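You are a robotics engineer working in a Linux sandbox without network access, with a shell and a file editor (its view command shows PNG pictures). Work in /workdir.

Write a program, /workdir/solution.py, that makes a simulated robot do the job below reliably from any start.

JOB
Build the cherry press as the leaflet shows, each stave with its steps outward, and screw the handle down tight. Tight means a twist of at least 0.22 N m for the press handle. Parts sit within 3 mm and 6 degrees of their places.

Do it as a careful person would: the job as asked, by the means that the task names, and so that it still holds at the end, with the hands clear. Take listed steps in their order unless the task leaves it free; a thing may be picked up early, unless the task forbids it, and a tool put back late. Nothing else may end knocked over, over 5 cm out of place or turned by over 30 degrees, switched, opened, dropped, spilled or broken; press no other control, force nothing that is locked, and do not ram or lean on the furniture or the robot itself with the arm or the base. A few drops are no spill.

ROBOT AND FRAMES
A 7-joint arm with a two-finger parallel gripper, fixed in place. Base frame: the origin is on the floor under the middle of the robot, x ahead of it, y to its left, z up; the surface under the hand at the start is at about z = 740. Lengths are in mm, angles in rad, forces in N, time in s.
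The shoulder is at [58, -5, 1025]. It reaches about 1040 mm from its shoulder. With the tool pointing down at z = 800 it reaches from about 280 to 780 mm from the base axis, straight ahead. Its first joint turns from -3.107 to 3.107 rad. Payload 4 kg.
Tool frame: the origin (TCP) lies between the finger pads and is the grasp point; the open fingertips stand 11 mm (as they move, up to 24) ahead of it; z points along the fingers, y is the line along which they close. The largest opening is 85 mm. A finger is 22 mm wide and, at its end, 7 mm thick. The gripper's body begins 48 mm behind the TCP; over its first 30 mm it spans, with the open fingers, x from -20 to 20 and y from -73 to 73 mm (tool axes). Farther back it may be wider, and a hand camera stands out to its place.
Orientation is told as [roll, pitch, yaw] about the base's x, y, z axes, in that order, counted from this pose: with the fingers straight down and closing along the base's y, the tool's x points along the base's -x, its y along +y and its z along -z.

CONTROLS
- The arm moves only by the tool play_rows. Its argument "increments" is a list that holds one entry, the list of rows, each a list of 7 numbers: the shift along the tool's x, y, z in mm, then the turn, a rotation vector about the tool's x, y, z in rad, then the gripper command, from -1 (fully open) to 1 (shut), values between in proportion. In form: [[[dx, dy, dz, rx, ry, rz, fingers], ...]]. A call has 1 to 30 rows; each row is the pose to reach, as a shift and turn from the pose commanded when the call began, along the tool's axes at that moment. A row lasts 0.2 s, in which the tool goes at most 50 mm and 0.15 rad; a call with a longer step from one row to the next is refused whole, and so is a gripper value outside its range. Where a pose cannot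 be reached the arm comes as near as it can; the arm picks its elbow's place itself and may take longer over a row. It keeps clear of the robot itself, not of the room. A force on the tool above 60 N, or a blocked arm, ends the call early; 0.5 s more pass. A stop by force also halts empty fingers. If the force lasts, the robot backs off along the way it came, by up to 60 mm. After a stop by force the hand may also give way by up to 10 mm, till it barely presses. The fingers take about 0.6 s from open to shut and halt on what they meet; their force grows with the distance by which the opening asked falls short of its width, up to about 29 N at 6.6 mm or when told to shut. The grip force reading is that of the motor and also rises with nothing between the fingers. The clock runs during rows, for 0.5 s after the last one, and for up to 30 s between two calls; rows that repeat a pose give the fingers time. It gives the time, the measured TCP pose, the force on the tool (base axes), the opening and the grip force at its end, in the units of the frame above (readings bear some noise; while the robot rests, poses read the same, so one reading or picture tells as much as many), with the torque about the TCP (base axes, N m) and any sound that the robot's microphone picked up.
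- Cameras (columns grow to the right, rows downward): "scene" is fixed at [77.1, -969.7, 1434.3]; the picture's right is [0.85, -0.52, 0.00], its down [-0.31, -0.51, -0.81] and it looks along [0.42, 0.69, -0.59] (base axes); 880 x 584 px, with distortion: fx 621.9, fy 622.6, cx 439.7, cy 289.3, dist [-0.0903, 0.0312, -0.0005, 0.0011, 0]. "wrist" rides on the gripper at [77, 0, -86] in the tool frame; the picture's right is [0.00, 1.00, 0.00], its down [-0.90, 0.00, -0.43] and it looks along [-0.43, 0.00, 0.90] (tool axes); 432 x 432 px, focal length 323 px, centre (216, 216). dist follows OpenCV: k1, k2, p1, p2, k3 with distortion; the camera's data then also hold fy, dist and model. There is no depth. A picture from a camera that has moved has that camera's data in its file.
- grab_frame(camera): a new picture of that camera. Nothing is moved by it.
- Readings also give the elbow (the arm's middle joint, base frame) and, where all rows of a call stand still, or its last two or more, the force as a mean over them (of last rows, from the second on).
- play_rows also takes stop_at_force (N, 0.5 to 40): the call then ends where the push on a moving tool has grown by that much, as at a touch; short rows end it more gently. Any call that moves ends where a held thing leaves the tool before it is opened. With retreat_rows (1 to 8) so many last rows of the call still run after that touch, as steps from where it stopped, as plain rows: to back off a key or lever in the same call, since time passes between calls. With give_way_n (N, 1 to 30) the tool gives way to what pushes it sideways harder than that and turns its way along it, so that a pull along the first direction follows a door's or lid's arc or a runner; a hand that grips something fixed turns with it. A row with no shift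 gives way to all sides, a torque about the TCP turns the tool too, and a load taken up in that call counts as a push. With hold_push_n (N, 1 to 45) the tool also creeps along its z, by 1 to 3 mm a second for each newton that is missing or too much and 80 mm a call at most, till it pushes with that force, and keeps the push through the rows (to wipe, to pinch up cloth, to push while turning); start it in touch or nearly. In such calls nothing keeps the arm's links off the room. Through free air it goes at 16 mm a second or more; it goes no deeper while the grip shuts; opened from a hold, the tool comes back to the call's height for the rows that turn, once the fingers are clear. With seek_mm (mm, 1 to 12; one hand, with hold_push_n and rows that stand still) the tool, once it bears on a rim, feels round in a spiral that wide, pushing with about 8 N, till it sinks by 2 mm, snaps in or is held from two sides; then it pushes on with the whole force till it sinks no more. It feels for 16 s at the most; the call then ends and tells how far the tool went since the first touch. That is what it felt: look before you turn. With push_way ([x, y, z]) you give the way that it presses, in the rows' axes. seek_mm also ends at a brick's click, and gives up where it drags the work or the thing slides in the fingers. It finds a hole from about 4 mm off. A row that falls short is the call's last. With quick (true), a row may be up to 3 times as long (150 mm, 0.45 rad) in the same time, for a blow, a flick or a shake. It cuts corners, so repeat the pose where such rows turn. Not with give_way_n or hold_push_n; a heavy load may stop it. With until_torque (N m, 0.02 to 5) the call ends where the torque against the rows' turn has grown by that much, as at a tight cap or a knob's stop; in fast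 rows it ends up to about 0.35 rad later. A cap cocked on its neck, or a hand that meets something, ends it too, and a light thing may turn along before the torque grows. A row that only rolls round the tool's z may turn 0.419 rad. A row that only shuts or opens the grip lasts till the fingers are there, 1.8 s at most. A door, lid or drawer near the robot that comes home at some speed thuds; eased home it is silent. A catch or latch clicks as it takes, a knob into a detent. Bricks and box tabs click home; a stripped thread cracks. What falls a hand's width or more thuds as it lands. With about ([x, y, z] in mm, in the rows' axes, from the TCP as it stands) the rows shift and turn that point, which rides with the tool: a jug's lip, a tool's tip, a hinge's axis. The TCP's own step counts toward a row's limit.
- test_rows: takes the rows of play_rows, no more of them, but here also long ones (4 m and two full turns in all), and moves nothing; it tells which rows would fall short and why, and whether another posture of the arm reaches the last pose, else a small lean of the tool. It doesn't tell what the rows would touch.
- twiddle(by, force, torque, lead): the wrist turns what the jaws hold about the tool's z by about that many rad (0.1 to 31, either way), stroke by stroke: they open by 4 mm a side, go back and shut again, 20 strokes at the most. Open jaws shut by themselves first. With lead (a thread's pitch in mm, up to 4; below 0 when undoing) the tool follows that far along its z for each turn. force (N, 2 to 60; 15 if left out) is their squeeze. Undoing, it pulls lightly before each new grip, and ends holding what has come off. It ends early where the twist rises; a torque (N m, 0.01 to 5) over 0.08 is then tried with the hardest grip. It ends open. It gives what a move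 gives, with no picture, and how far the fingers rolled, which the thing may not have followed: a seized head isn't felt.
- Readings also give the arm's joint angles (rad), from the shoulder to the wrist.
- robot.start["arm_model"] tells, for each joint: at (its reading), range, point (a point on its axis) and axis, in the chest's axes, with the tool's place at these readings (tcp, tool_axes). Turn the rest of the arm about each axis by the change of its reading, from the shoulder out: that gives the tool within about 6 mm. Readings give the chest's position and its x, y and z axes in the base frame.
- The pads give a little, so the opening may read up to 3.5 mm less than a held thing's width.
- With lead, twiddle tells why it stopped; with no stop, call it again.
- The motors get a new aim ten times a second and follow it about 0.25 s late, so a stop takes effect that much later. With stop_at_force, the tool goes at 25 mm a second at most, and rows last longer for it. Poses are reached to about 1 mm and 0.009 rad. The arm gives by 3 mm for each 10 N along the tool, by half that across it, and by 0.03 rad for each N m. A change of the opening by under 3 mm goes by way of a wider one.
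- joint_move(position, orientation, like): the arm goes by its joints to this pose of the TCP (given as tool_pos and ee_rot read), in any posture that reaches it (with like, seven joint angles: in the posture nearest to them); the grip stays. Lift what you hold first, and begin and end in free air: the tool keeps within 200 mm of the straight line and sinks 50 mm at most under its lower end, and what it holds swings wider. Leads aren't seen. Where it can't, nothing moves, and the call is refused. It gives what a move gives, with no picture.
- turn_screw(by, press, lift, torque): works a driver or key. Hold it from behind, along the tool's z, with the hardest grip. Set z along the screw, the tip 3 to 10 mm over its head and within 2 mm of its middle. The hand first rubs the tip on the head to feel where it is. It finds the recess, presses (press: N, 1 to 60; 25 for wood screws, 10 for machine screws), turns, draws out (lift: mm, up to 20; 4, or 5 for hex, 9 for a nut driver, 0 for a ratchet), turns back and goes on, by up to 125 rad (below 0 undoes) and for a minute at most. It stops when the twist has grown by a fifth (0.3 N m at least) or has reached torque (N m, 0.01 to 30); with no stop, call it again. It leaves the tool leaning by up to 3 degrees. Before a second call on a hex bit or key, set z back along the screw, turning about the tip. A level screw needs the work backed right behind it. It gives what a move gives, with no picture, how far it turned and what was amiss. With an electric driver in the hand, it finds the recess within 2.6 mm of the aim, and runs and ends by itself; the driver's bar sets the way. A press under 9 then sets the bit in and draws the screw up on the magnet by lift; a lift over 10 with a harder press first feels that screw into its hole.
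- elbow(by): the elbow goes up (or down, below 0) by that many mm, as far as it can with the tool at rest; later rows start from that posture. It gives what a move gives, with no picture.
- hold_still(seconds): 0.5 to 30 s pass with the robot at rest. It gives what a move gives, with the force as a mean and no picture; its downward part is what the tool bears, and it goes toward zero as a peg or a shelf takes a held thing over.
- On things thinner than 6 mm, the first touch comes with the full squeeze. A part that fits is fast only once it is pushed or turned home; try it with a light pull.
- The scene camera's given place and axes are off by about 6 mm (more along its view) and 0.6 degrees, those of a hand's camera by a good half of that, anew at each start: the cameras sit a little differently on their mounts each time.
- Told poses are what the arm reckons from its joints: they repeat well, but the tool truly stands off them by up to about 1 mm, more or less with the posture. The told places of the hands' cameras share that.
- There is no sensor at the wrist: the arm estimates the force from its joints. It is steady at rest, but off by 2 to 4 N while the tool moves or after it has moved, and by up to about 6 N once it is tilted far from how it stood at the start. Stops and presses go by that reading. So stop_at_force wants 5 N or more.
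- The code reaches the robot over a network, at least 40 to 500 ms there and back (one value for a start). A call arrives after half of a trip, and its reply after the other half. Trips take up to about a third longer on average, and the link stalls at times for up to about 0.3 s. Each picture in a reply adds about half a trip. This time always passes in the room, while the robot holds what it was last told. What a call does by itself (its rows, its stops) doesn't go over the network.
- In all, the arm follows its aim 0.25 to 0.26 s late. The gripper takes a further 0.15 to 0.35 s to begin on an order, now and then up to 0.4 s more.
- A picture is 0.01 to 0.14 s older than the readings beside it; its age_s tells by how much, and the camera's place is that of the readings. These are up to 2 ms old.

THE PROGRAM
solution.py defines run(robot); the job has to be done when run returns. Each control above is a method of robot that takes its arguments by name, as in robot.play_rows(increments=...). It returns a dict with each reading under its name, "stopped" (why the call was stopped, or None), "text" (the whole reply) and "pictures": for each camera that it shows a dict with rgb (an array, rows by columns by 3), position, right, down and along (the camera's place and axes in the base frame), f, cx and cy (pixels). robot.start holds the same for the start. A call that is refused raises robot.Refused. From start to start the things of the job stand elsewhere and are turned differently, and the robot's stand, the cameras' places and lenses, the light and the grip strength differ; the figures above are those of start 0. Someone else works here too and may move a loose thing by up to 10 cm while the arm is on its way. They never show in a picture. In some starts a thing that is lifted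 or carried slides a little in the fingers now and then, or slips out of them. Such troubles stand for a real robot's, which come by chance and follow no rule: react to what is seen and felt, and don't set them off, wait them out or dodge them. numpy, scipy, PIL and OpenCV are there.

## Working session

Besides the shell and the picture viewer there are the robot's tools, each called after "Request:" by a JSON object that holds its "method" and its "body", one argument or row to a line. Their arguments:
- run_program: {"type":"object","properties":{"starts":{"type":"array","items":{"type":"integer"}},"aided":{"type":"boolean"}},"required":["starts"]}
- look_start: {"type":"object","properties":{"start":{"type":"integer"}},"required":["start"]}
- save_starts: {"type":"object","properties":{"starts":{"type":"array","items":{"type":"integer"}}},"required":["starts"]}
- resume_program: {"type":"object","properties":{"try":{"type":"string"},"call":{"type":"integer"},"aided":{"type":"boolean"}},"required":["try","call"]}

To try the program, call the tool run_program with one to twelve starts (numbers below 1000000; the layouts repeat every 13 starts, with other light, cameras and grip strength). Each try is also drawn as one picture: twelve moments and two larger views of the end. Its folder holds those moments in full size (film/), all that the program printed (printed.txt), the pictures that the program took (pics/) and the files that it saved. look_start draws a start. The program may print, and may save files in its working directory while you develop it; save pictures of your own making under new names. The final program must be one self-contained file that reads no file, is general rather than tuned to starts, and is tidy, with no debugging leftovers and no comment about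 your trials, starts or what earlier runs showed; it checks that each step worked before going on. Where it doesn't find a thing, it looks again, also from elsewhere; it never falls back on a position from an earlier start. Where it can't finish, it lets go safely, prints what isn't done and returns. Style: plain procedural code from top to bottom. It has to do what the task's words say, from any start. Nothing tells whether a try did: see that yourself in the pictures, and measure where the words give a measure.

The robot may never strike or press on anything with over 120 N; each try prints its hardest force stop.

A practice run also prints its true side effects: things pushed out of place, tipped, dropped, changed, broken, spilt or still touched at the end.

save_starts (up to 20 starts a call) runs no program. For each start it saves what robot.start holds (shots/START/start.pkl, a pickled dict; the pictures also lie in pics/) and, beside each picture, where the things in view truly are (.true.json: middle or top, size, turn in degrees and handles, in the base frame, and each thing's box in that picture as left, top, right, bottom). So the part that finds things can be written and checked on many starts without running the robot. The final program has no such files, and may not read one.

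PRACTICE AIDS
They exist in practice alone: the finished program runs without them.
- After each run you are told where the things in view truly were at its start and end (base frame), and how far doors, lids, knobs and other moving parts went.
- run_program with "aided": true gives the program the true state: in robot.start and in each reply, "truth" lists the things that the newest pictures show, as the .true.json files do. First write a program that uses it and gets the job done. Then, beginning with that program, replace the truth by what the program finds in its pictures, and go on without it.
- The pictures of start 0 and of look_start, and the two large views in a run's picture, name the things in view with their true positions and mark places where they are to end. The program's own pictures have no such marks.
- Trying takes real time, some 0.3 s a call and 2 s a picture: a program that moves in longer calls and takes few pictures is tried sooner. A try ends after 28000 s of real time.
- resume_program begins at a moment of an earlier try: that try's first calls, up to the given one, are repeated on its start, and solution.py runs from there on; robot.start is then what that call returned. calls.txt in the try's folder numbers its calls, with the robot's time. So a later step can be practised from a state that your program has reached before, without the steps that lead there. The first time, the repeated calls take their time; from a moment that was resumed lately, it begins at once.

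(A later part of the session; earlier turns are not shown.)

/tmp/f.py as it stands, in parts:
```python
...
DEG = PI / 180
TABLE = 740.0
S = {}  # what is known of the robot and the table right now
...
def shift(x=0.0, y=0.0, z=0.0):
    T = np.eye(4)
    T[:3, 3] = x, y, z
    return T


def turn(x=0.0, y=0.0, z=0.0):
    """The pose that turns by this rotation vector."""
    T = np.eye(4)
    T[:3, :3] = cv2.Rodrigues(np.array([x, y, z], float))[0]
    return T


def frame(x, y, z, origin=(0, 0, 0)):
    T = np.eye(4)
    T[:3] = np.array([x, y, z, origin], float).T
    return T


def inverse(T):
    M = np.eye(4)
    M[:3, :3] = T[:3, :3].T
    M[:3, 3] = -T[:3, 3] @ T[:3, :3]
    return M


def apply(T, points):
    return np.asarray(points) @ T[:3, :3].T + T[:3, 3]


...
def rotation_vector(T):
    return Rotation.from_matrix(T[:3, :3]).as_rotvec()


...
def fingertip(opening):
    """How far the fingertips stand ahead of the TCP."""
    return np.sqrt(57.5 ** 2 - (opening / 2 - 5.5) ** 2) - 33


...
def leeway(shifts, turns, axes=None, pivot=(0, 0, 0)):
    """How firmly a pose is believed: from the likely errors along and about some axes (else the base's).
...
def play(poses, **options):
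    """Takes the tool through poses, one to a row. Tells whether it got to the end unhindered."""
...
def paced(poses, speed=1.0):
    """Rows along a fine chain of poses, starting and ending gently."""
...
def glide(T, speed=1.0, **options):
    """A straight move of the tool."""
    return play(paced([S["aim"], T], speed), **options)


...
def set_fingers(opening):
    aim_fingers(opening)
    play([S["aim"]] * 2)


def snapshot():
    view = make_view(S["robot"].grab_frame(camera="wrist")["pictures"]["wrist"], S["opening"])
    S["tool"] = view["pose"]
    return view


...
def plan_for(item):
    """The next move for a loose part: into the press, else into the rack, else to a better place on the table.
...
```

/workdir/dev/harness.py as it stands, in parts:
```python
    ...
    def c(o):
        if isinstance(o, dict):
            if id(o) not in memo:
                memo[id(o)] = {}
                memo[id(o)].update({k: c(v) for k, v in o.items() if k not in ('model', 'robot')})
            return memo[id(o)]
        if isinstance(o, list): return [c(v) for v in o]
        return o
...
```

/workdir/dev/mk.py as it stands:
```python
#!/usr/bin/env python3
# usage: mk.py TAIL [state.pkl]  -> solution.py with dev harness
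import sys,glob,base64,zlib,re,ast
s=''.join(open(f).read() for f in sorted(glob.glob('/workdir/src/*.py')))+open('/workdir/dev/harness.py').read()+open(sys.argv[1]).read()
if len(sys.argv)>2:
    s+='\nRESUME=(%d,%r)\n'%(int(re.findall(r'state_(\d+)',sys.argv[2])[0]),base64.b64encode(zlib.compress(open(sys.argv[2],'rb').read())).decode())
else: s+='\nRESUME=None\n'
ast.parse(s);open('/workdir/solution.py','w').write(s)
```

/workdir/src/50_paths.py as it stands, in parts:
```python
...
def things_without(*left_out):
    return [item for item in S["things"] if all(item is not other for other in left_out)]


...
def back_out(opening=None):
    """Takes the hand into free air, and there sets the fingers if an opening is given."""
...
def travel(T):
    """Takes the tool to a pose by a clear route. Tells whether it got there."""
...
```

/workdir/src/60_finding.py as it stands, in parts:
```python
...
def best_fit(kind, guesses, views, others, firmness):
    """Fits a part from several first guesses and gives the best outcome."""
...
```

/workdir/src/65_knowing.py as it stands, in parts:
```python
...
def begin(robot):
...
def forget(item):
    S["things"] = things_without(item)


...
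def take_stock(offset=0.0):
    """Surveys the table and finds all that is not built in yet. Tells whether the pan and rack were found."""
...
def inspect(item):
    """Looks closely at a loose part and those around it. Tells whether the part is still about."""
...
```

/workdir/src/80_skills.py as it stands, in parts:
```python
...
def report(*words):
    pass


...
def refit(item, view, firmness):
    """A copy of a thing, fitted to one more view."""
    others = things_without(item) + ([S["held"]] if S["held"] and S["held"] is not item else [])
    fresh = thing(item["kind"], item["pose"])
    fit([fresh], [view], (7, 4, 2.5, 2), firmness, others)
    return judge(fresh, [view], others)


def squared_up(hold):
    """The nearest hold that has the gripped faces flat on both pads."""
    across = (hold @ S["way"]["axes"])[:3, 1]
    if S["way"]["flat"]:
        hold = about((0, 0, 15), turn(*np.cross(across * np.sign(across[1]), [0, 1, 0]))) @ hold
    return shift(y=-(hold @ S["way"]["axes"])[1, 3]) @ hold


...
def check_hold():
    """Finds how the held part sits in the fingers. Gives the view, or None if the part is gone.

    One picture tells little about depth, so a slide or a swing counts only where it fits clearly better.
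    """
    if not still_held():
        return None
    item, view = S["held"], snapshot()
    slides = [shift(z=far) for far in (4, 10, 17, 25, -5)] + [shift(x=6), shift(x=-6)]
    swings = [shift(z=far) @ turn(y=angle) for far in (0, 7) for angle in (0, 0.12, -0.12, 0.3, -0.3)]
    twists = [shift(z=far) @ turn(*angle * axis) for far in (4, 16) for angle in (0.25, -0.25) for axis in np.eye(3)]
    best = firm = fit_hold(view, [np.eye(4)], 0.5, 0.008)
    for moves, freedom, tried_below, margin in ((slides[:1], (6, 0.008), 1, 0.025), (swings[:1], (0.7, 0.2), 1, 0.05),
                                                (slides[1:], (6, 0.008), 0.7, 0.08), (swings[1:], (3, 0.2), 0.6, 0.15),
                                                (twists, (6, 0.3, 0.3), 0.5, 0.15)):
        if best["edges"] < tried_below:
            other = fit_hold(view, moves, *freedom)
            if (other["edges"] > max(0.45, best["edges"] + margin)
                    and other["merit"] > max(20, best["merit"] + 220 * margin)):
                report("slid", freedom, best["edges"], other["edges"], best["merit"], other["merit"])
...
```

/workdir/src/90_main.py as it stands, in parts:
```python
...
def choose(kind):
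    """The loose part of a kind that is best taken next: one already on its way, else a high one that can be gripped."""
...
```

View /workdir/v/seq.png

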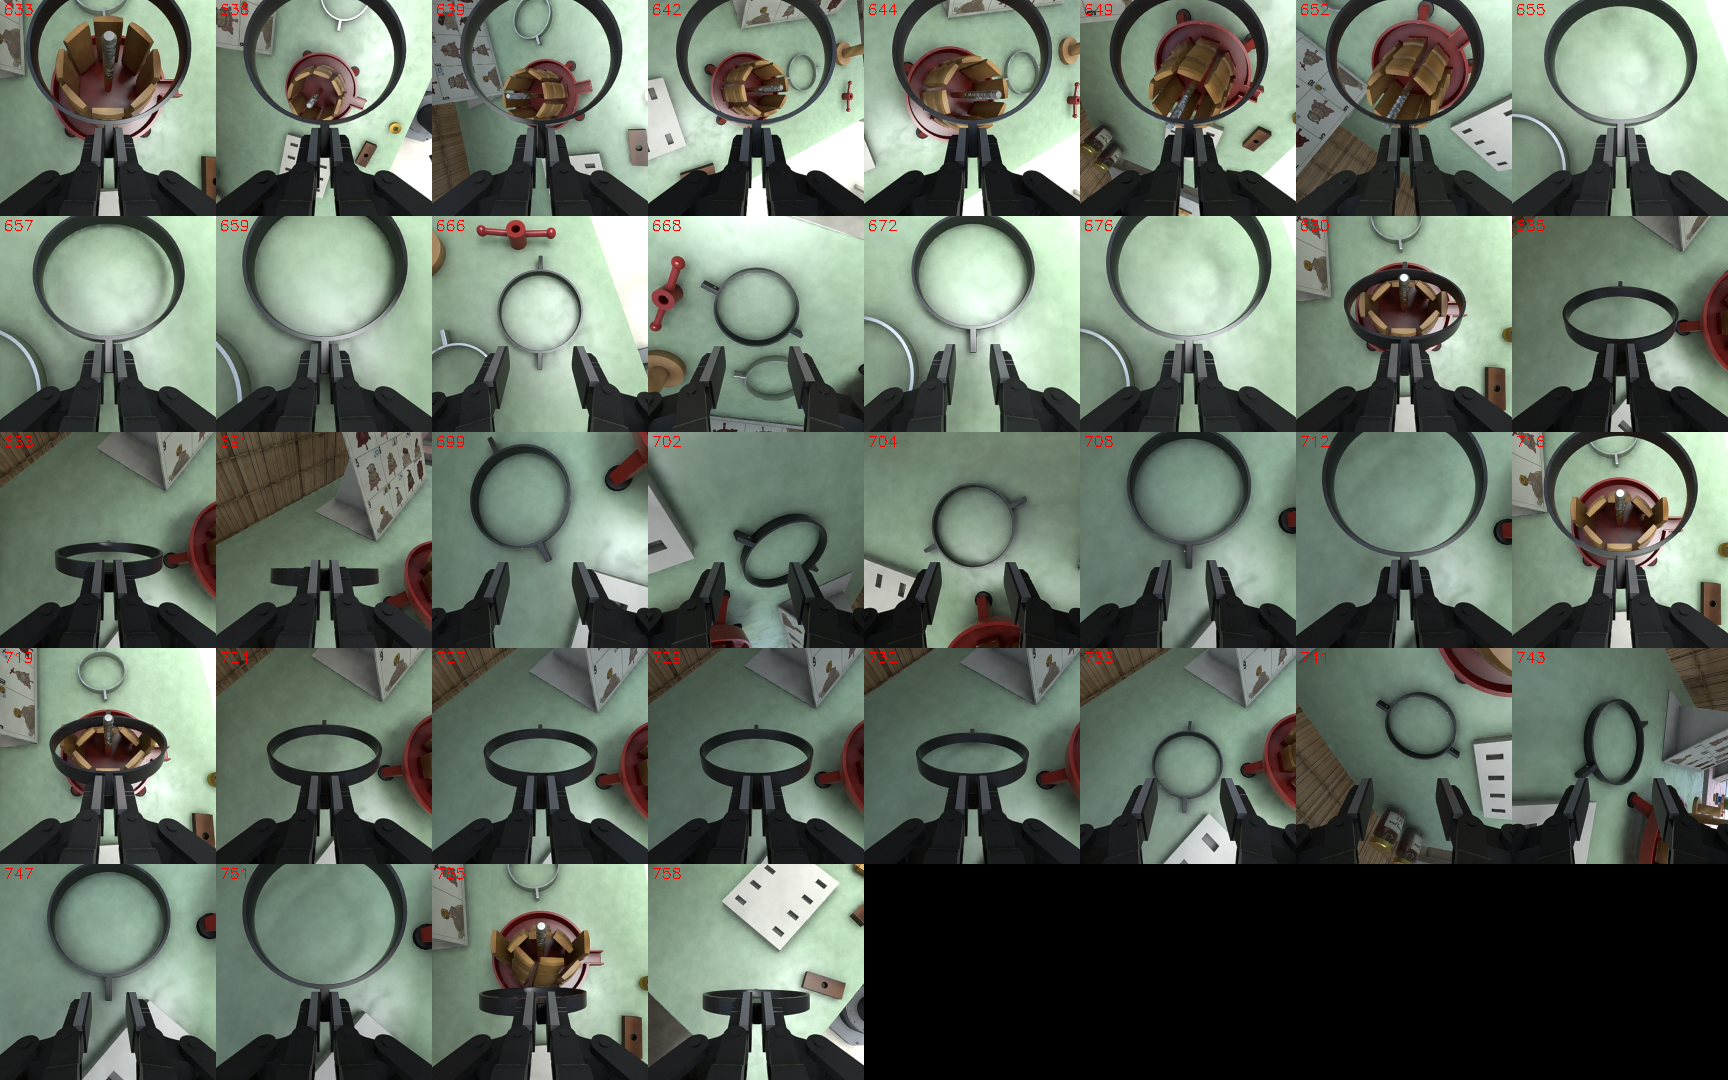

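```bash
cd /workdir; cat > /tmp/d.py <<'E'
import pickle,glob,re,numpy as np
np.set_printoptions(precision=2,suppress=True)
rows=[]
for d in sorted(glob.glob('runs/031_*')+glob.glob('runs/02[28]_*')+glob.glob('runs/01[78]_*')):
    try: C=pickle.load(open(d+'/calls.pkl','rb'))
    except Exception: continue
    L=open(d+'/log.txt').read().splitlines();on=None;sw={'wide':[],'narrow':[]};other=0
    for l in L:
        if ' plan ' in l: on=('wide' if 'wide hoop' in l else 'narrow' if 'narrow hoop' in l else None) if ' lug ' in l else None
        m=re.search(r' hold (.*)',l)
        if m and on:
            v=re.findall(r'-?\d+\.?\d*(?:e[-+]\d+)?',m.group(1)); sw[on].append(float(v[5]))
        if not on and ' slid ' in l: other+=1
    f=[c[3]['finger_force'] for c in C if 6<c[3].get('grip_width',0)<7.5]
    slips=open(d+'/printed.txt').read().count('slipped')
    if f: rows.append((np.median(f),d[5:],min(sw['wide'],default=0),min(sw['narrow'],default=0),other,slips))
for r in sorted(rows): print('%.1f %s wide %.1f narrow %.1f other slides %d slips %d'%r)
E
python3 /tmp/d.py; python3 -c "
import json;j=json.load(open('/workdir/shots/194/pics/000_scene.true.json'));j=j['things'] if isinstance(j,dict) else j
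print([t for t in j if 'hoop' in t['name']])"; sed -n '/^def fingertip/,/^def hand_model/p' src/20_*.py | head -60; grep -n -A8 "def hoop" src/20_*.py
```

```text
19.9 031_start194 wide -83.8 narrow 0.0 other slides 0 slips 0
20.7 017_start120 wide -9.4 narrow -0.5 other slides 5 slips 0
20.8 022_start154 wide -0.4 narrow -0.2 other slides 8 slips 1
21.8 017_start125 wide -0.8 narrow -0.2 other slides 10 slips 2
21.9 017_start118 wide -0.7 narrow -0.2 other slides 6 slips 2
22.9 018_start132 wide -0.3 narrow -0.1 other slides 1 slips 0
23.8 017_start124 wide -0.9 narrow -3.0 other slides 1 slips 0
23.9 022_start144 wide -0.4 narrow -0.2 other slides 3 slips 2
23.9 028_start187 wide -0.3 narrow -0.3 other slides 8 slips 1
24.7 018_start139 wide -0.2 narrow -0.2 other slides 1 slips 0
24.7 022_start147 wide -0.3 narrow -3.1 other slides 1 slips 1
24.8 028_start183 wide -0.6 narrow -0.2 other slides 8 slips 2
25.7 028_start180 wide -0.3 narrow -0.4 other slides 4 slips 0
26.9 022_start155 wide -0.2 narrow -8.1 other slides 6 slips 6
27.9 028_start188 wide -0.3 narrow -0.1 other slides 5 slips 0
28.8 017_start121 wide -0.2 narrow -0.3 other slides 5 slips 2
29.7 028_start185 wide -0.1 narrow -0.4 other slides 3 slips 0
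29.9 018_start133 wide -0.1 narrow -0.3 other slides 3 slips 0
33.7 017_start119 wide -0.5 narrow -0.2 other slides 3 slips 0
33.7 017_start127 wide -0.3 narrow -0.3 other slides 13 slips 4
33.9 018_start138 wide -3.8 narrow -0.4 other slides 3 slips 2
34.8 022_start145 wide -0.3 narrow -0.2 other slides 6 slips 0
34.8 028_start186 wide -0.4 narrow -2.9 other slides 6 slips 2
34.8 022_start150 wide -1.2 narrow -0.4 other slides 0 slips 0
34.9 022_start143 wide -0.1 narrow -0.1 other slides 1 slips 0
35.7 022_start146 wide -0.1 narrow -0.3 other slides 0 slips 0
35.8 018_start136 wide -0.4 narrow -0.1 other slides 0 slips 0
35.8 018_start137 wide -0.5 narrow -4.1 other slides 5 slips 3
35.8 028_start181 wide -0.5 narrow -2.5 other slides 4 slips 0
37.7 018_start135 wide -0.1 narrow -0.1 other slides 0 slips 0
38.8 018_start130 wide -0.1 narrow -0.2 other slides 1 slips 0
38.8 022_start151 wide -0.6 narrow -0.5 other slides 1 slips 1
38.8 028_start184 wide -0.2 narrow -0.3 other slides 1 slips 0
38.9 028_start191 wide -0.3 narrow -0.2 other slides 1 slips 0
39.9 018_start142 wide -0.5 narrow -0.4 other slides 2 slips 0
40.7 022_start148 wide -0.1 narrow -0.5 other slides 1 slips 0
40.8 028_start192 wide -2.5 narrow -0.3 other slides 6 slips 1
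40.9 017_start123 wide -0.3 narrow -0.2 other slides 2 slips 0
41.8 017_start122 wide -2.5 narrow -0.3 other slides 4 slips 2
41.9 018_start131 wide -3.4 narrow -0.2 other slides 4 slips 3
42.8 028_start189 wide -1.0 narrow -0.3 other slides 2 slips 0
42.9 028_start182 wide -0.2 narrow -0.4 other slides 2 slips 0
43.0 022_start153 wide -0.3 narrow -0.3 other slides 3 slips 1
43.8 017_start128 wide -3.8 narrow -2.6 other slides 7 slips 2
43.8 017_start126 wide -0.4 narrow -0.7 other slides 15 slips 5
43.8 017_start129 wide -0.4 narrow -0.4 other slides 1 slips 0
44.7 022_start152 wide -2.9 narrow -0.1 other slides 6 slips 3
44.9 018_start134 wide -0.3 narrow -0.4 other slides 0 slips 0
[{'name': 'wide hoop', 'centre': [582.0, 126.0, 748.0], 'size': [182.0, 133.0, 16.0], 'yaw': -49.0, 'tilt': 0, 'foot_top_z': [740.0, 756.0], 'box': [401, 352, 486, 429]}, {'name': 'narrow hoop', 'centre': [731.0, 233.0, 748.0], 'size': [174.0, 125.0, 16.0], 'yaw': 138.0, 'tilt': 0, 'foot_top_z': [740.0, 756.0], 'box': [494, 314, 578, 373]}]
def fingertip(opening):
    """How far the fingertips stand ahead of the TCP."""
    return np.sqrt(57.5 ** 2 - (opening / 2 - 5.5) ** 2) - 33


def finger_bodies(opening):
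    """Pad, finger, knuckle, inner link and outer links on the tool's +y side."""
    half, tip = opening / 2, fingertip(opening)
    swing = 0.8 * (1 - opening / 85) - 0.13
    y, z = 30.6 + 31.8 * np.cos(swing), -83.5 + 31.8 * np.sin(swing)
    inner = box(-1, 1, half + 2, half + 14, tip - 50, tip - 38)
    outer = box(-1, 1, half + 20, half + 31, tip - 56, tip - 46)
    knuckle = np.vstack([inner, outer]) * (14, 1, 1)
    return [box(-11, 11, half, half + 7.5, tip - 37.5, tip),
            np.vstack([box(-7.5, 7.5, half + 5, half + y, tip - 40, tip - z) for y, z in ((11.3, 6.5), (13.3, 11))]),
            np.vstack([box(-8, 8, half + 5, half + 11, tip - 40, tip - 18), knuckle]),
            np.vstack([inner * (20, 1, 1), box(-20, 20, 7, 21, -85, -71)]),
            np.vstack([knuckle, box(-14, 14, 8, 38, -90, -76), box(-14, 14, y - 9, y + 10, z - 8, z + 10)])]


def finger_shape(opening):
    """Both fingers, a little too large, for telling what they hide."""
    return [piece(BLACK, (body[:, None] + box(-1, 1, -0.6, 1, -1, 1)).reshape(-1, 3) * (1, side, 1))
            for body in finger_bodies(opening) for side in (-1, 1)]


def hand_shape(opening):
    """The fingers on the +y side, and the palm, wrist and cameras with some room around them."""
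    rest = [box(-15, 15, -20, 20, -70, -47), box(-22, 22, -44, 44, -95, -63),
            lathe([(40, -84), (50, -105), (52, -330)], 12),
            np.vstack([box(56, 108, -20, 20, -120, -74), box(35, 70, -20, 20, -150, -120)]),
            box(30, 88, -54, 54, -182, -128), box(-64, -30, -24, 24, -142, -82)]
    return [piece(BLACK, body) for body in finger_bodies(opening) + rest]


def convex(points):
    """Planes of a convex body, and its edges with the normals of the faces on both sides."""
    hull = ConvexHull(points)
    planes, face = np.unique(hull.equations.round(5) + 0.0, axis=0, return_inverse=True)
    edges = []
    for i, (corners, neighbours) in enumerate(zip(hull.simplices, hull.neighbors)):
        for k, j in enumerate(neighbours):
            if face[i] < face[j]:
                edges.append([points[corners[k - 1]], points[corners[k - 2]],
                              planes[face[i], :3], planes[face[j], :3]])
    return planes, np.array(edges)


def build(pieces, spacing=2.5):
    """A model: convex bodies with convex holes, and points along all of their edges."""
    planes, solids, holes, colours, edges, corners = [], [], [], [], [], []
    for colour, bodies in pieces:
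        solids.append(len(planes))
        colours.append(colour)
        corners.append(bodies[0])
        for k, body in enumerate(bodies):
            faces, lines = convex(body)
            if k:
                holes.append((solids[-1], len(planes)))
                faces[:, 3] -= 0.02
65:def hoop_shape(colour, radius):
66-    lugs = [piece(colour, box(radius - 1, radius + 24, -3.4, 3.4, 0, 15.6) * (side, 1, 1)) for side in (-1, 1)]
67-    return [piece(colour, cylinder(radius, 0, 16, 64), cylinder(radius - 3.3, 0, 16, 64))] + lugs
68-
69-
70-def plunger_shape():
71-    return [piece(OAK, cylinder(46, 0, 16, 48), cylinder(6.5, 0, 16, 20)),
72-            piece(OAK, cylinder(19, 16, 100), cylinder(6.5, 16, 100, 20))]
73-
```

```bash
cd /workdir
cat > dev/t7.py <<'E'
CAP = 2400
def _pose(item, way, lean, gap, low=2):
    r = 66.5
    axes = item['pose'] @ way['axes']
    out, up = axes[:3, 0], np.array([0, 0, 1.0])
    z = -up * np.cos(lean * DEG) - out * np.sin(lean * DEG); x = -out * np.cos(lean * DEG) + up * np.sin(lean * DEG)
    corner = apply(axes, (r + gap, 0, 0)); corner[2] = TABLE + low + 22 * np.sin(lean * DEG)
    return frame(x, np.cross(z, x), z, corner - 11 * x - fingertip(6.8) * z)
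def dev_main(robot):
    begin(robot); take_stock(0)
    item = choose('wide hoop'); inspect(item)
    plan = plan_for(item); way = plan['grasp']['way']
    report('PLAN', way['name'], inverse(_pose(item, way, 40, 0.5)) @ plan['grasp']['tool'])
    back_out(24); travel(shift(z=45) @ _pose(item, way, 40, 0.5))
    top = None
    for lean, gap, low in ((40, .5, 2), (32, .5, 2), (26, .5, 2), (50, -1.5, 2), (40, 2.5, 2), (32, 2.5, 2), (26, 2.5, 2), (32, -.7, 2), (26, -.7, 2), (32, .5, .5), (40, .5, .5), (10, .5, 2)):
        glide(shift(z=6) @ _pose(item, way, lean, gap + 3, low), 0.4)
        a, b = 6.0, 22.0
        for k in range(4 if top else 5):
            item.update(refit(item, snapshot(), leeway((2, 2, 0.05), (1e-3, 1e-3, 0.03))))
            T = _pose(item, way, lean, gap, low); glide(T, 0.2)
            want = (a + b) / 2
            set_fingers(max(0, 6.8 - 6.6 * want / top) if top else 0)
            force = S['reply']['finger_force']
            forget(item); S.update({"held": item, "way": way, "first up": T[2, :3]})
            flat = item['pose']; hold = S['in hand'] = S['as gripped'] = squared_up(inverse(S['tool']) @ flat)
            play(paced([T, shift(z=12) @ T], 0.1) + [shift(z=12) @ T] * 5)
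            _r = report; globals()['report'] = lambda *w: None
            check_hold(); globals()['report'] = _r
            swing = rotation_vector(S['in hand'] @ inverse(hold))[1] / DEG
            report('TRIAL', lean, gap, low, 'want', want, 'force', force, S['reply']['finger_force'], 'swing', swing, item['edges'])
            play(paced([S['aim'], T], 0.15)); set_fingers(16)
            S['held'] = None; item['pose'] = flat; S['things'].append(item)
            if not top: top = force
            elif swing < -2: a = want
            else: b = want
    glide(shift(z=50) @ S['aim'], 0.4)
E
python3 dev/mk.py dev/t7.py
```

```text
(no output)
```

Request:
{"method": "run_program", "body": {
  "starts": [194,181]
}}

```text
start 194: the program ran to its end; ended at 594 s after 423 calls; force stops 0; side effects: none; picture: runs/032_start194/film.png
truly, at the start (base frame, mm): cherry press pan middle [549.0, 393.0, 844.0], turned -49.0 degrees; oak stave middle [341.0, 797.0, 749.0], turned 150.0 degrees; oak stave middle [229.0, 392.0, 749.0], turned -117.0 degrees; oak stave middle [419.0, 471.0, 749.0], turned 135.0 degrees; oak stave middle [169.0, 700.0, 756.0], turned -64.0 degrees; oak stave middle [517.0, 701.0, 749.0], turned 117.0 degrees; oak stave middle [128.0, 644.0, 749.0], turned 152.0 degrees; oak stave middle [154.0, 461.0, 749.0], turned -40.0 degrees; oak stave middle [448.0, 227.0, 749.0], turned 111.0 degrees; wide hoop middle [582.0, 126.0, 748.0], turned -49.0 degrees; narrow hoop middle [731.0, 233.0, 748.0], turned 138.0 degrees; pressing plunger middle [915.0, 93.0, 790.0], turned 158.0 degrees; spacer block middle [307.0, 393.0, 748.0], turned -52.0 degrees; spacer block middle [140.0, 521.0, 748.0], turned 68.0 degrees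; thrust collar middle [348.0, 278.0, 746.0], turned 72.0 degrees; press handle middle [780.0, -17.0, 756.0], turned -152.0 degrees
truly, at the end (base frame, mm): cherry press pan middle [549.0, 393.0, 844.0], turned -49.0 degrees; oak stave middle [341.0, 797.0, 749.0], turned 150.0 degrees; oak stave middle [229.0, 392.0, 749.0], turned -117.0 degrees; oak stave middle [419.0, 471.0, 749.0], turned 135.0 degrees; oak stave middle [169.0, 700.0, 756.0], turned -64.0 degrees; oak stave middle [517.0, 701.0, 749.0], turned 117.0 degrees; oak stave middle [128.0, 644.0, 749.0], turned 152.0 degrees; oak stave middle [154.0, 461.0, 749.0], turned -40.0 degrees; oak stave middle [448.0, 227.0, 749.0], turned 111.0 degrees; wide hoop middle [607.0, 139.0, 748.0], turned -49.0 degrees; narrow hoop middle [731.0, 233.0, 748.0], turned 138.0 degrees; pressing plunger middle [915.0, 93.0, 790.0], turned 158.0 degrees; spacer block middle [307.0, 393.0, 748.0], turned -52.0 degrees; spacer block middle [140.0, 521.0, 748.0], turned 68.0 degrees; thrust collar middle [348.0, 278.0, 746.0], turned 72.0 degrees; press handle middle [780.0, -17.0, 756.0], turned -152.0 degrees
calls 423 real 608 cpu 80

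start 181: the program ran to its end; ended at 599 s after 428 calls; force stops 0; side effects: none; picture: runs/032_start181/film.png
truly, at the start (base frame, mm): cherry press pan middle [549.0, 393.0, 844.0], turned -49.0 degrees; oak stave middle [341.0, 797.0, 749.0], turned 150.0 degrees; oak stave middle [229.0, 392.0, 749.0], turned -117.0 degrees; oak stave middle [419.0, 471.0, 749.0], turned 135.0 degrees; oak stave middle [169.0, 700.0, 756.0], turned -64.0 degrees; oak stave middle [517.0, 701.0, 749.0], turned 117.0 degrees; oak stave middle [128.0, 644.0, 749.0], turned 152.0 degrees; oak stave middle [154.0, 461.0, 749.0], turned -40.0 degrees; oak stave middle [448.0, 227.0, 749.0], turned 111.0 degrees; wide hoop middle [582.0, 126.0, 748.0], turned -49.0 degrees; narrow hoop middle [731.0, 233.0, 748.0], turned 138.0 degrees; pressing plunger middle [915.0, 93.0, 790.0], turned 158.0 degrees; spacer block middle [307.0, 393.0, 748.0], turned -52.0 degrees; spacer block middle [140.0, 521.0, 748.0], turned 68.0 degrees; thrust collar middle [348.0, 278.0, 746.0], turned 72.0 degrees; press handle middle [780.0, -17.0, 756.0], turned -152.0 degrees
truly, at the end (base frame, mm): cherry press pan middle [549.0, 393.0, 844.0], turned -49.0 degrees; oak stave middle [341.0, 797.0, 749.0], turned 150.0 degrees; oak stave middle [229.0, 392.0, 749.0], turned -117.0 degrees; oak stave middle [419.0, 471.0, 749.0], turned 135.0 degrees; oak stave middle [169.0, 700.0, 756.0], turned -64.0 degrees; oak stave middle [517.0, 701.0, 749.0], turned 117.0 degrees; oak stave middle [128.0, 644.0, 749.0], turned 152.0 degrees; oak stave middle [154.0, 461.0, 749.0], turned -40.0 degrees; oak stave middle [448.0, 227.0, 749.0], turned 111.0 degrees;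 wide hoop middle [610.0, 139.0, 748.0], turned -49.0 degrees; narrow hoop middle [731.0, 233.0, 748.0], turned 138.0 degrees; pressing plunger middle [915.0, 93.0, 790.0], turned 158.0 degrees; spacer block middle [307.0, 393.0, 748.0], turned -52.0 degrees; spacer block middle [140.0, 521.0, 748.0], turned 68.0 degrees; thrust collar middle [348.0, 278.0, 746.0], turned 72.0 degrees; press handle middle [780.0, -17.0, 756.0], turned -152.0 degrees
calls 428 real 591 cpu 61
```

```bash
cd /workdir; cat > /tmp/e.py <<'E'
import sys,collections
for d in sys.argv[1:]:
    R=collections.OrderedDict()
    for l in open(f'runs/{d}/log.txt'):
        w=l.split()
        if len(w)>1 and w[1]=='TRIAL':
            i=w.index('want');R.setdefault(tuple(w[2:i]),[]).append('%s/%s:%+.1f(e%.1f)'%(w[i+3],w[i+4],float(w[i+6]),float(w[i+7])))
    print(d)
    for k,v in R.items(): print('  ','%-14s'%' '.join(k),'  '.join(v))
E
python3 /tmp/e.py 032_start194 032_start181; grep -A4 PLAN runs/032_start194/log.txt; grep '!' runs/032_start194/log.txt | head
```

```text
032_start194
   40 0.5 2       19.4/19.8:-1.9(e0.5)  12/11.7:-4.1(e0.9)  19.7/19.4:-3.4(e0.9)  19.7/19.9:-1.6(e0.4)  19.7/20.1:-1.6(e0.4)
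   32 0.5 2       11.8/11.8:-4.2(e0.8)  19.4/19.8:-0.1(e0.8)  20/20.2:-0.1(e0.8)  11.9/11.8:-4.1(e0.8)
   26 0.5 2       11.5/12:-1.4(e0.5)  9.8/10:-1.7(e0.5)  6.7/6.5:-1.7(e0.5)  6.2/5.9:-1.4(e0.5)
   50 -1.5 2      12.1/11.4:-3.7(e0.9)  19.9/19.9:-3.6(e0.9)  19.6/20.1:-3.9(e0.9)  20/19.8:-3.7(e0.9)
   40 2.5 2       12.1/11.8:-3.7(e0.9)  19.7/19.6:-3.8(e0.9)  19.9/20.1:-4.0(e0.9)  19.8/19.9:-1.8(e0.4)
   32 2.5 2       11.9/12.2:-4.1(e0.9)  20.1/19.3:-3.2(e0.8)  20.3/19.5:-3.6(e0.8)  20.1/19.7:-3.6(e0.8)
   26 2.5 2       11.3/11.5:-1.1(e0.5)  9.8/9.6:-1.2(e0.5)  7.5/7.8:-1.3(e0.5)  6.3/5.9:-1.2(e0.5)
   32 -0.7 2      11.4/10.8:-1.3(e0.4)  9.9/9.9:-1.2(e0.4)  6.7/7.8:-1.4(e0.5)  6.2/6:-4.1(e0.8)
   26 -0.7 2      11.7/12.1:-1.5(e0.5)  9.6/9.8:-2.0(e0.6)  8.1/7.6:-1.4(e0.5)  5.9/5.7:-1.3(e0.5)
   32 0.5 0.5     12.2/11.6:-1.3(e0.5)  9.6/10.5:-1.2(e0.5)  7.8/8:-1.2(e0.4)  6.2/5.7:-4.2(e0.8)
   40 0.5 0.5     12.1/11.6:-4.3(e0.9)  20/19.8:-0.3(e0.8)  19.7/19.6:-0.3(e0.8)  12/11.7:-4.0(e0.9)
   10 0.5 2       11.5/11.7:-0.7(e0.4)  9.6/9.1:-0.8(e0.4)  18.1/17.6:-0.1(e0.8)  17.3/17.8:-0.0(e0.8)
032_start181
   40 0.5 2       36/35.8:-0.1(e0.9)  33.2/33.1:-0.0(e0.9)  6.8/5.9:-3.5(e0.9)  11.2/10.7:-3.4(e0.9)  11.1/11:-3.9(e0.9)
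   32 0.5 2       10.9/11:-3.3(e0.9)  31.8/32:+0.0(e0.9)  13.3/13.3:-3.1(e0.9)  11.2/11.3:-3.3(e0.9)
   26 0.5 2       11.3/10.9:-3.1(e0.8)  32.2/32.1:+0.4(e0.8)  13.4/13.8:-3.9(e0.8)  11.3/11.8:-3.8(e0.8)
   50 -1.5 2      10.4/10.6:-3.7(e0.9)  31.8/31.5:+0.1(e0.9)  13/13.8:-3.4(e0.9)  12.3/11.7:-4.0(e0.9)
   40 2.5 2       11/11.7:-3.7(e0.9)  32.1/32.1:+0.0(e0.9)  13.1/13.1:-3.5(e0.9)  11.4/10.9:-3.8(e0.9)
   32 2.5 2       11.5/11.6:-3.4(e0.9)  32/32:-0.1(e0.9)  13.1/13.3:-3.4(e0.9)  11.1/11.8:-3.6(e0.9)
   26 2.5 2       11.7/11.3:-3.3(e0.8)  32.5/32.5:+0.3(e0.8)  13.2/13.6:-3.6(e0.8)  10.8/11.3:-3.2(e0.8)
   32 -0.7 2      10.9/12.1:-3.5(e0.9)  31/32.1:-0.0(e0.9)  13.5/12.7:-3.6(e0.9)  11.6/10.7:-1.7(e0.5)
   26 -0.7 2      11.1/11.6:-3.1(e0.8)  31.2/31.2:+0.3(e0.8)  13.8/13.7:-3.5(e0.8)  11.4/11.6:-3.0(e0.8)
   32 0.5 0.5     11.1/11.2:-3.7(e0.9)  31.4/32.1:-0.0(e0.9)  13.2/13:-3.5(e0.9)  11.6/11.8:-3.5(e0.9)
   40 0.5 0.5     11.4/10.8:-3.9(e0.9)  32/32.2:-0.0(e0.9)  13/13.2:-3.2(e0.9)  11.6/11.5:-3.2(e0.9)
   10 0.5 2       11.7/11:-0.9(e0.3)  31.6/31.6:+0.1(e0.8)  5.8/6.1:-0.8(e0.4)  4.4/4.5:-1.3(e0.5)
64 PLAN lug [[ 1.   0.  -0.1  1.9]
 [-0.   1.   0.  -0. ]
 [ 0.1 -0.   1.   0.7]
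 [ 0.   0.   0.   1. ]]
73 TRIAL 40 0.5 2 want 14 force 19.4 19.8 swing -1.9 0.485
```

```bash
cd /workdir; python3 - <<'E'
def sub(f,a,b):
    s=open(f).read(); assert s.count(a)==1,(f,a,s.count(a)); open(f,'w').write(s.replace(a,b))
sub('src/80_skills.py','''    swings = [shift(z=far) @ turn(y=angle) for far in (0, 7) for angle in (0, 0.12, -0.12, 0.3, -0.3)]
''','''    swings = [shift(z=far) @ turn(y=angle) for far in (0, 7) for angle in (0, 0.12, -0.12, 0.3, -0.3)]
    swings += [turn(y=side * angle) for side in (1, -1) for angle in (0.05, 0.085, 0.17, 0.23)]
''')
s=open('dev/t7.py').read()
s=s[:s.index('    top = None')]+'''    for lean, gap, low in ((32, .5, 2), (28, -.5, .7), (32, -.5, .7), (25, -.5, .7), (25, .5, 2), (32, -.5, 2), (32, .5, .7), (40, -.5, .7), (28, -1.5, .7), (28, -.5, -.3), (20, -.5, .7), (10, -.5, .7), (32, .5, 2)):
        glide(shift(z=6) @ _pose(item, way, lean, gap + 4, low), 0.4)
        v = snapshot(); f = leeway((4, 4, 0.05), (1e-3, 1e-3, 0.03))
        item.update(best_fit('wide hoop', [item['pose'] @ shift(x=x) for x in (-6, -3, 0, 3, 6)], [v], things_without(item), f))
        T = _pose(item, way, lean, gap, low); glide(_pose(item, way, lean, gap + 2, low), 0.2); glide(T, 0.2)
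        set_fingers(0)
        forget(item); S.update({"held": item, "way": way, "first up": T[2, :3]})
        flat = item['pose']; S['in hand'] = S['as gripped'] = squared_up(inverse(S['tool']) @ flat)
        _r = report; quiet = lambda *w: None
        globals()['report'] = quiet; check_hold(); globals()['report'] = _r
        hold = S['in hand']; H = shift(z=35) @ T
        play(paced([T, H], 0.1) + [H] * 2)
        for a in (0, 12, 22, 34, 48, 65, 90):
            if a: play([shift(z=a) @ H, H] * 3 + [H] * 2, **(dict(quick=True) if a > 50 else {}))
            globals()['report'] = quiet; check_hold(); globals()['report'] = _r
            swing = rotation_vector(S['in hand'] @ inverse(hold))[1] / DEG
            report('TRIAL', lean, gap, low, 'want', a, 'force', a, round(S['reply']['finger_force']), 'swing', swing, item['edges'])
            if swing < -4: break
        play(paced([S['aim'], T], 0.15)); set_fingers(16)
        S['held'] = None; item['pose'] = flat; S['things'].append(item)
    glide(shift(z=50) @ S['aim'], 0.4)
'''
open('dev/t8.py','w').write(s)
E
python3 dev/mk.py dev/t8.py
```

```text
(no output)
```

Request:
{"method": "run_program", "body": {
  "starts": [194,154],
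  "aided": true
}}

```text
start 194: the program ran to its end; ended at 625 s after 355 calls; force stops 0; side effects: none; picture: runs/033_start194/film.png
truly, at the start (base frame, mm): cherry press pan middle [549.0, 393.0, 844.0], turned -49.0 degrees; oak stave middle [341.0, 797.0, 749.0], turned 150.0 degrees; oak stave middle [229.0, 392.0, 749.0], turned -117.0 degrees; oak stave middle [419.0, 471.0, 749.0], turned 135.0 degrees; oak stave middle [169.0, 700.0, 756.0], turned -64.0 degrees; oak stave middle [517.0, 701.0, 749.0], turned 117.0 degrees; oak stave middle [128.0, 644.0, 749.0], turned 152.0 degrees; oak stave middle [154.0, 461.0, 749.0], turned -40.0 degrees; oak stave middle [448.0, 227.0, 749.0], turned 111.0 degrees; wide hoop middle [582.0, 126.0, 748.0], turned -49.0 degrees; narrow hoop middle [731.0, 233.0, 748.0], turned 138.0 degrees; pressing plunger middle [915.0, 93.0, 790.0], turned 158.0 degrees; spacer block middle [307.0, 393.0, 748.0], turned -52.0 degrees; spacer block middle [140.0, 521.0, 748.0], turned 68.0 degrees; thrust collar middle [348.0, 278.0, 746.0], turned 72.0 degrees; press handle middle [780.0, -17.0, 756.0], turned -152.0 degrees
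truly, at the end (base frame, mm): cherry press pan middle [549.0, 393.0, 844.0], turned -49.0 degrees; oak stave middle [341.0, 797.0, 749.0], turned 150.0 degrees; oak stave middle [229.0, 392.0, 749.0], turned -117.0 degrees; oak stave middle [419.0, 471.0, 749.0], turned 135.0 degrees; oak stave middle [169.0, 700.0, 756.0], turned -64.0 degrees; oak stave middle [517.0, 701.0, 749.0], turned 117.0 degrees; oak stave middle [128.0, 644.0, 749.0], turned 152.0 degrees; oak stave middle [154.0, 461.0, 749.0], turned -40.0 degrees; oak stave middle [448.0, 227.0, 749.0], turned 111.0 degrees; wide hoop middle [598.0, 114.0, 748.0], turned -49.0 degrees; narrow hoop middle [731.0, 233.0, 748.0], turned 138.0 degrees; pressing plunger middle [915.0, 93.0, 790.0], turned 158.0 degrees; spacer block middle [307.0, 393.0, 748.0], turned -52.0 degrees; spacer block middle [140.0, 521.0, 748.0], turned 68.0 degrees; thrust collar middle [348.0, 278.0, 746.0], turned 72.0 degrees; press handle middle [780.0, -17.0, 756.0], turned -152.0 degrees
calls 355 real 592 cpu 184

start 154: the program ran to its end; ended at 509 s after 273 calls; force stops 1, the hardest at 60 N; side effects: none; picture: runs/033_start154/film.png
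truly, at the start (base frame, mm): cherry press pan middle [486.0, 265.0, 844.0], turned -44.0 degrees; oak stave middle [555.0, 431.0, 749.0], turned -100.0 degrees; oak stave middle [443.0, 409.0, 749.0], turned 113.0 degrees; oak stave middle [160.0, 455.0, 749.0], turned -148.0 degrees; oak stave middle [153.0, 545.0, 754.0], turned -5.0 degrees; oak stave middle [510.0, 501.0, 757.0], turned -84.0 degrees; oak stave middle [487.0, 667.0, 749.0], turned 79.0 degrees; oak stave middle [345.0, 306.0, 749.0], turned 135.0 degrees; oak stave middle [620.0, 387.0, 749.0], turned -87.0 degrees; wide hoop middle [596.0, 73.0, 748.0], turned -50.0 degrees; narrow hoop middle [731.0, 167.0, 748.0], turned 135.0 degrees; pressing plunger middle [827.0, -43.0, 790.0], turned -140.0 degrees; spacer block middle [206.0, 323.0, 748.0], turned 138.0 degrees; spacer block middle [102.0, 413.0, 748.0], turned -78.0 degrees; thrust collar middle [415.0, 104.0, 746.0], turned 79.0 degrees; press handle middle [722.0, -137.0, 756.0], turned 122.0 degrees
truly, at the end (base frame, mm): cherry press pan middle [486.0, 265.0, 844.0], turned -44.0 degrees; oak stave middle [555.0, 431.0, 749.0], turned -100.0 degrees; oak stave middle [443.0, 409.0, 749.0], turned 113.0 degrees; oak stave middle [160.0, 455.0, 749.0], turned -148.0 degrees; oak stave middle [153.0, 545.0, 754.0], turned -5.0 degrees; oak stave middle [510.0, 501.0, 757.0], turned -84.0 degrees; oak stave middle [487.0, 667.0, 749.0], turned 79.0 degrees; oak stave middle [345.0, 306.0, 749.0], turned 135.0 degrees; oak stave middle [620.0, 387.0, 749.0], turned -87.0 degrees; wide hoop middle [606.0, 84.0, 748.0], turned -34.0 degrees; narrow hoop middle [731.0, 167.0, 748.0], turned 135.0 degrees; pressing plunger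 middle [827.0, -43.0, 790.0], turned -140.0 degrees; spacer block middle [206.0, 323.0, 748.0], turned 138.0 degrees; spacer block middle [102.0, 413.0, 748.0], turned -78.0 degrees; thrust collar middle [415.0, 104.0, 746.0], turned 79.0 degrees; press handle middle [722.0, -137.0, 756.0], turned 122.0 degrees
The wide hoop slipped out of the fingers.
The wide hoop slipped out of the fingers.
The wide hoop slipped out of the fingers.
The wide hoop slipped out of the fingers.
The wide hoop slipped out of the fingers.
The wide hoop slipped out of the fingers.
The wide hoop slipped out of the fingers.
The wide hoop slipped out of the fingers.
The wide hoop slipped out of the fingers.
The wide hoop slipped out of the fingers.
The wide hoop slipped out of the fingers.
calls 273 real 323 cpu 57
```

```bash
cd /workdir; python3 /tmp/e.py 033_start194 033_start154; grep '!' runs/033_start*/log.txt | head
```

```text
033_start194
   32 0.5 2       0/20:-0.3(e0.8)  12/19:-0.3(e0.8)  22/20:-1.3(e0.8)  34/20:-0.9(e0.3)  48/20:-1.0(e0.3)  65/20:-0.8(e0.3)  90/20:-0.5(e0.3)  0/20:-0.5(e0.8)  12/20:-0.4(e0.4)  22/19:-0.9(e0.3)  34/20:-0.7(e0.3)  48/20:-0.7(e0.3)  65/20:-0.4(e0.3)  90/20:-0.2(e0.1)
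   28 -0.5 0.7    0/20:+0.1(e0.8)  12/20:+0.0(e0.8)  22/20:-1.3(e0.8)  34/20:+0.6(e0.3)  48/20:+0.0(e0.2)  65/20:-0.1(e0.2)  90/20:-0.0(e0.2)
   32 -0.5 0.7    0/20:-0.2(e0.8)  12/20:-0.2(e0.8)  22/20:-0.4(e0.8)  34/20:-1.0(e0.3)  48/20:-1.0(e0.3)  65/20:-0.8(e0.3)  90/20:-0.6(e0.3)
   25 -0.5 0.7    0/20:+0.1(e0.8)  12/20:+0.0(e0.8)  22/20:-1.4(e0.8)  34/20:-0.9(e0.3)  48/20:-0.8(e0.2)  65/20:-1.1(e0.3)  90/20:-1.4(e0.3)
   25 0.5 2       0/19:+0.1(e0.8)  12/19:-0.3(e0.8)  22/20:-1.1(e0.8)  34/20:-1.2(e0.3)  48/20:-0.9(e0.3)  65/20:-0.9(e0.3)  90/20:-0.7(e0.3)
   32 -0.5 2      0/20:-0.2(e0.8)  12/20:-0.2(e0.8)  22/20:-0.5(e0.8)  34/20:-1.0(e0.3)  48/20:-1.0(e0.3)  65/20:-0.9(e0.3)  90/20:-0.7(e0.3)
   32 0.5 0.7     0/20:-0.2(e0.8)  12/20:-0.2(e0.8)  22/20:-1.2(e0.8)  34/20:-0.9(e0.3)  48/20:-1.0(e0.3)  65/20:-0.7(e0.3)  90/20:-0.8(e0.3)
   40 -0.5 0.7    0/19:-0.1(e0.8)  12/20:-0.7(e0.8)  22/20:-0.9(e0.2)  34/19:-1.1(e0.2)  48/20:-1.1(e0.2)  65/20:-0.9(e0.2)  90/19:-10.8(e0.9)
   28 -1.5 0.7    0/20:+0.1(e0.8)  12/20:+0.0(e0.8)  22/20:-0.3(e0.8)  34/19:-0.2(e0.2)  48/20:-0.4(e0.2)  65/19:-0.2(e0.3)  90/20:-0.2(e0.2)
   28 -0.5 -0.3   0/20:+0.1(e0.8)  12/20:+0.0(e0.8)  22/20:-0.2(e0.8)  34/20:-0.3(e0.2)  48/20:-0.4(e0.2)  65/19:-0.5(e0.2)  90/20:-0.4(e0.2)
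   20 -0.5 0.7    0/20:+0.1(e0.8)  12/20:+0.1(e0.8)  22/19:-0.6(e0.8)  34/20:+0.0(e0.1)  48/20:-0.6(e0.2)  65/19:-0.3(e0.3)  90/20:-0.7(e0.2)
   10 -0.5 0.7    0/20:+0.0(e0.8)  12/19:+0.0(e0.8)  22/20:-0.6(e0.8)  34/20:-0.3(e0.2)  48/20:-0.4(e0.2)  65/20:-0.3(e0.2)  90/20:+0.2(e0.2)
033_start154
   32 0.5 2       0/21:-0.2(e0.8)  12/21:-0.3(e0.8)  22/21:-0.2(e0.8)  34/21:-0.3(e0.8)  48/20:-0.2(e0.7)  65/21:-0.4(e0.7)  90/21:-0.5(e0.7)  0/17:+0.0(e0.6)  12/17:+0.0(e0.6)  22/17:+0.0(e0.6)  34/17:+0.0(e0.6)  48/17:+0.0(e0.6)  65/17:+0.0(e0.6)  90/17:+0.0(e0.6)
   28 -0.5 0.7    0/20:-0.1(e0.7)  12/21:-0.1(e0.7)  22/21:-0.1(e0.7)  34/21:-0.1(e0.7)  48/21:-0.1(e0.7)  65/20:-0.3(e0.7)  90/21:-0.6(e0.7)
   32 -0.5 0.7    0/21:-0.3(e0.7)  12/21:-0.2(e0.7)  22/20:-0.4(e0.7)  34/21:-0.3(e0.8)  48/17:-0.3(e0.8)  65/18:-0.3(e0.8)  90/17:-0.3(e0.8)
   25 -0.5 0.7    0/17:+0.0(e0.3)  12/17:+0.0(e0.3)  22/17:+0.0(e0.3)  34/17:+0.0(e0.3)  48/16:+0.0(e0.3)  65/17:+0.0(e0.3)  90/17:+0.0(e0.3)
   25 0.5 2       0/17:+0.0(e0.6)  12/17:+0.0(e0.6)  22/17:+0.0(e0.6)  34/17:+0.0(e0.6)  48/17:+0.0(e0.6)  65/17:+0.0(e0.6)  90/17:+0.0(e0.6)
   32 -0.5 2      0/18:+0.0(e0.6)  12/17:+0.0(e0.6)  22/17:+0.0(e0.6)  34/17:+0.0(e0.6)  48/17:+0.0(e0.6)  65/17:+0.0(e0.6)  90/16:+0.0(e0.6)
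   32 0.5 0.7     0/17:+0.0(e0.6)  12/17:+0.0(e0.6)  22/17:+0.0(e0.6)  34/17:+0.0(e0.6)  48/17:+0.0(e0.6)  65/17:+0.0(e0.6)  90/17:+0.0(e0.6)
   40 -0.5 0.7    0/17:+0.0(e0.6)  12/16:+0.0(e0.6)  22/17:+0.0(e0.6)  34/17:+0.0(e0.6)  48/17:+0.0(e0.6)  65/17:+0.0(e0.6)  90/16:+0.0(e0.6)
   28 -1.5 0.7    0/17:+0.0(e0.5)  12/17:+0.0(e0.5)  22/17:+0.0(e0.5)  34/16:+0.0(e0.5)  48/17:+0.0(e0.5)  65/17:+0.0(e0.5)  90/17:+0.0(e0.5)
   28 -0.5 -0.3   0/17:+0.0(e0.5)  12/17:+0.0(e0.5)  22/17:+0.0(e0.5)  34/17:+0.0(e0.5)  48/17:+0.0(e0.5)  65/17:+0.0(e0.5)  90/17:+0.0(e0.5)
   20 -0.5 0.7    0/16:+0.0(e0.6)  12/17:+0.0(e0.6)  22/17:+0.0(e0.6)  34/16:+0.0(e0.6)  48/17:+0.0(e0.6)  65/18:+0.0(e0.6)  90/16:+0.0(e0.6)
   10 -0.5 0.7    0/17:+0.0(e0.7)  12/17:+0.0(e0.7)  22/17:+0.0(e0.7)  34/17:+0.0(e0.7)  48/17:+0.0(e0.7)  65/17:+0.0(e0.7)  90/17:+0.0(e0.7)
runs/033_start154/log.txt:128   ! play_rows stopped in row 8: the held thing left the tool; the commanded pose is now the measured one 
runs/033_start154/log.txt:137   ! play_rows stopped in row 2: the held thing left the tool; the commanded pose is now the measured one 
runs/033_start154/log.txt:256   ! play_rows stopped in row 8: the force on the tool passed its limit at 60 N (the readings are from after the stop); the commanded pose is now the measured one 
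```

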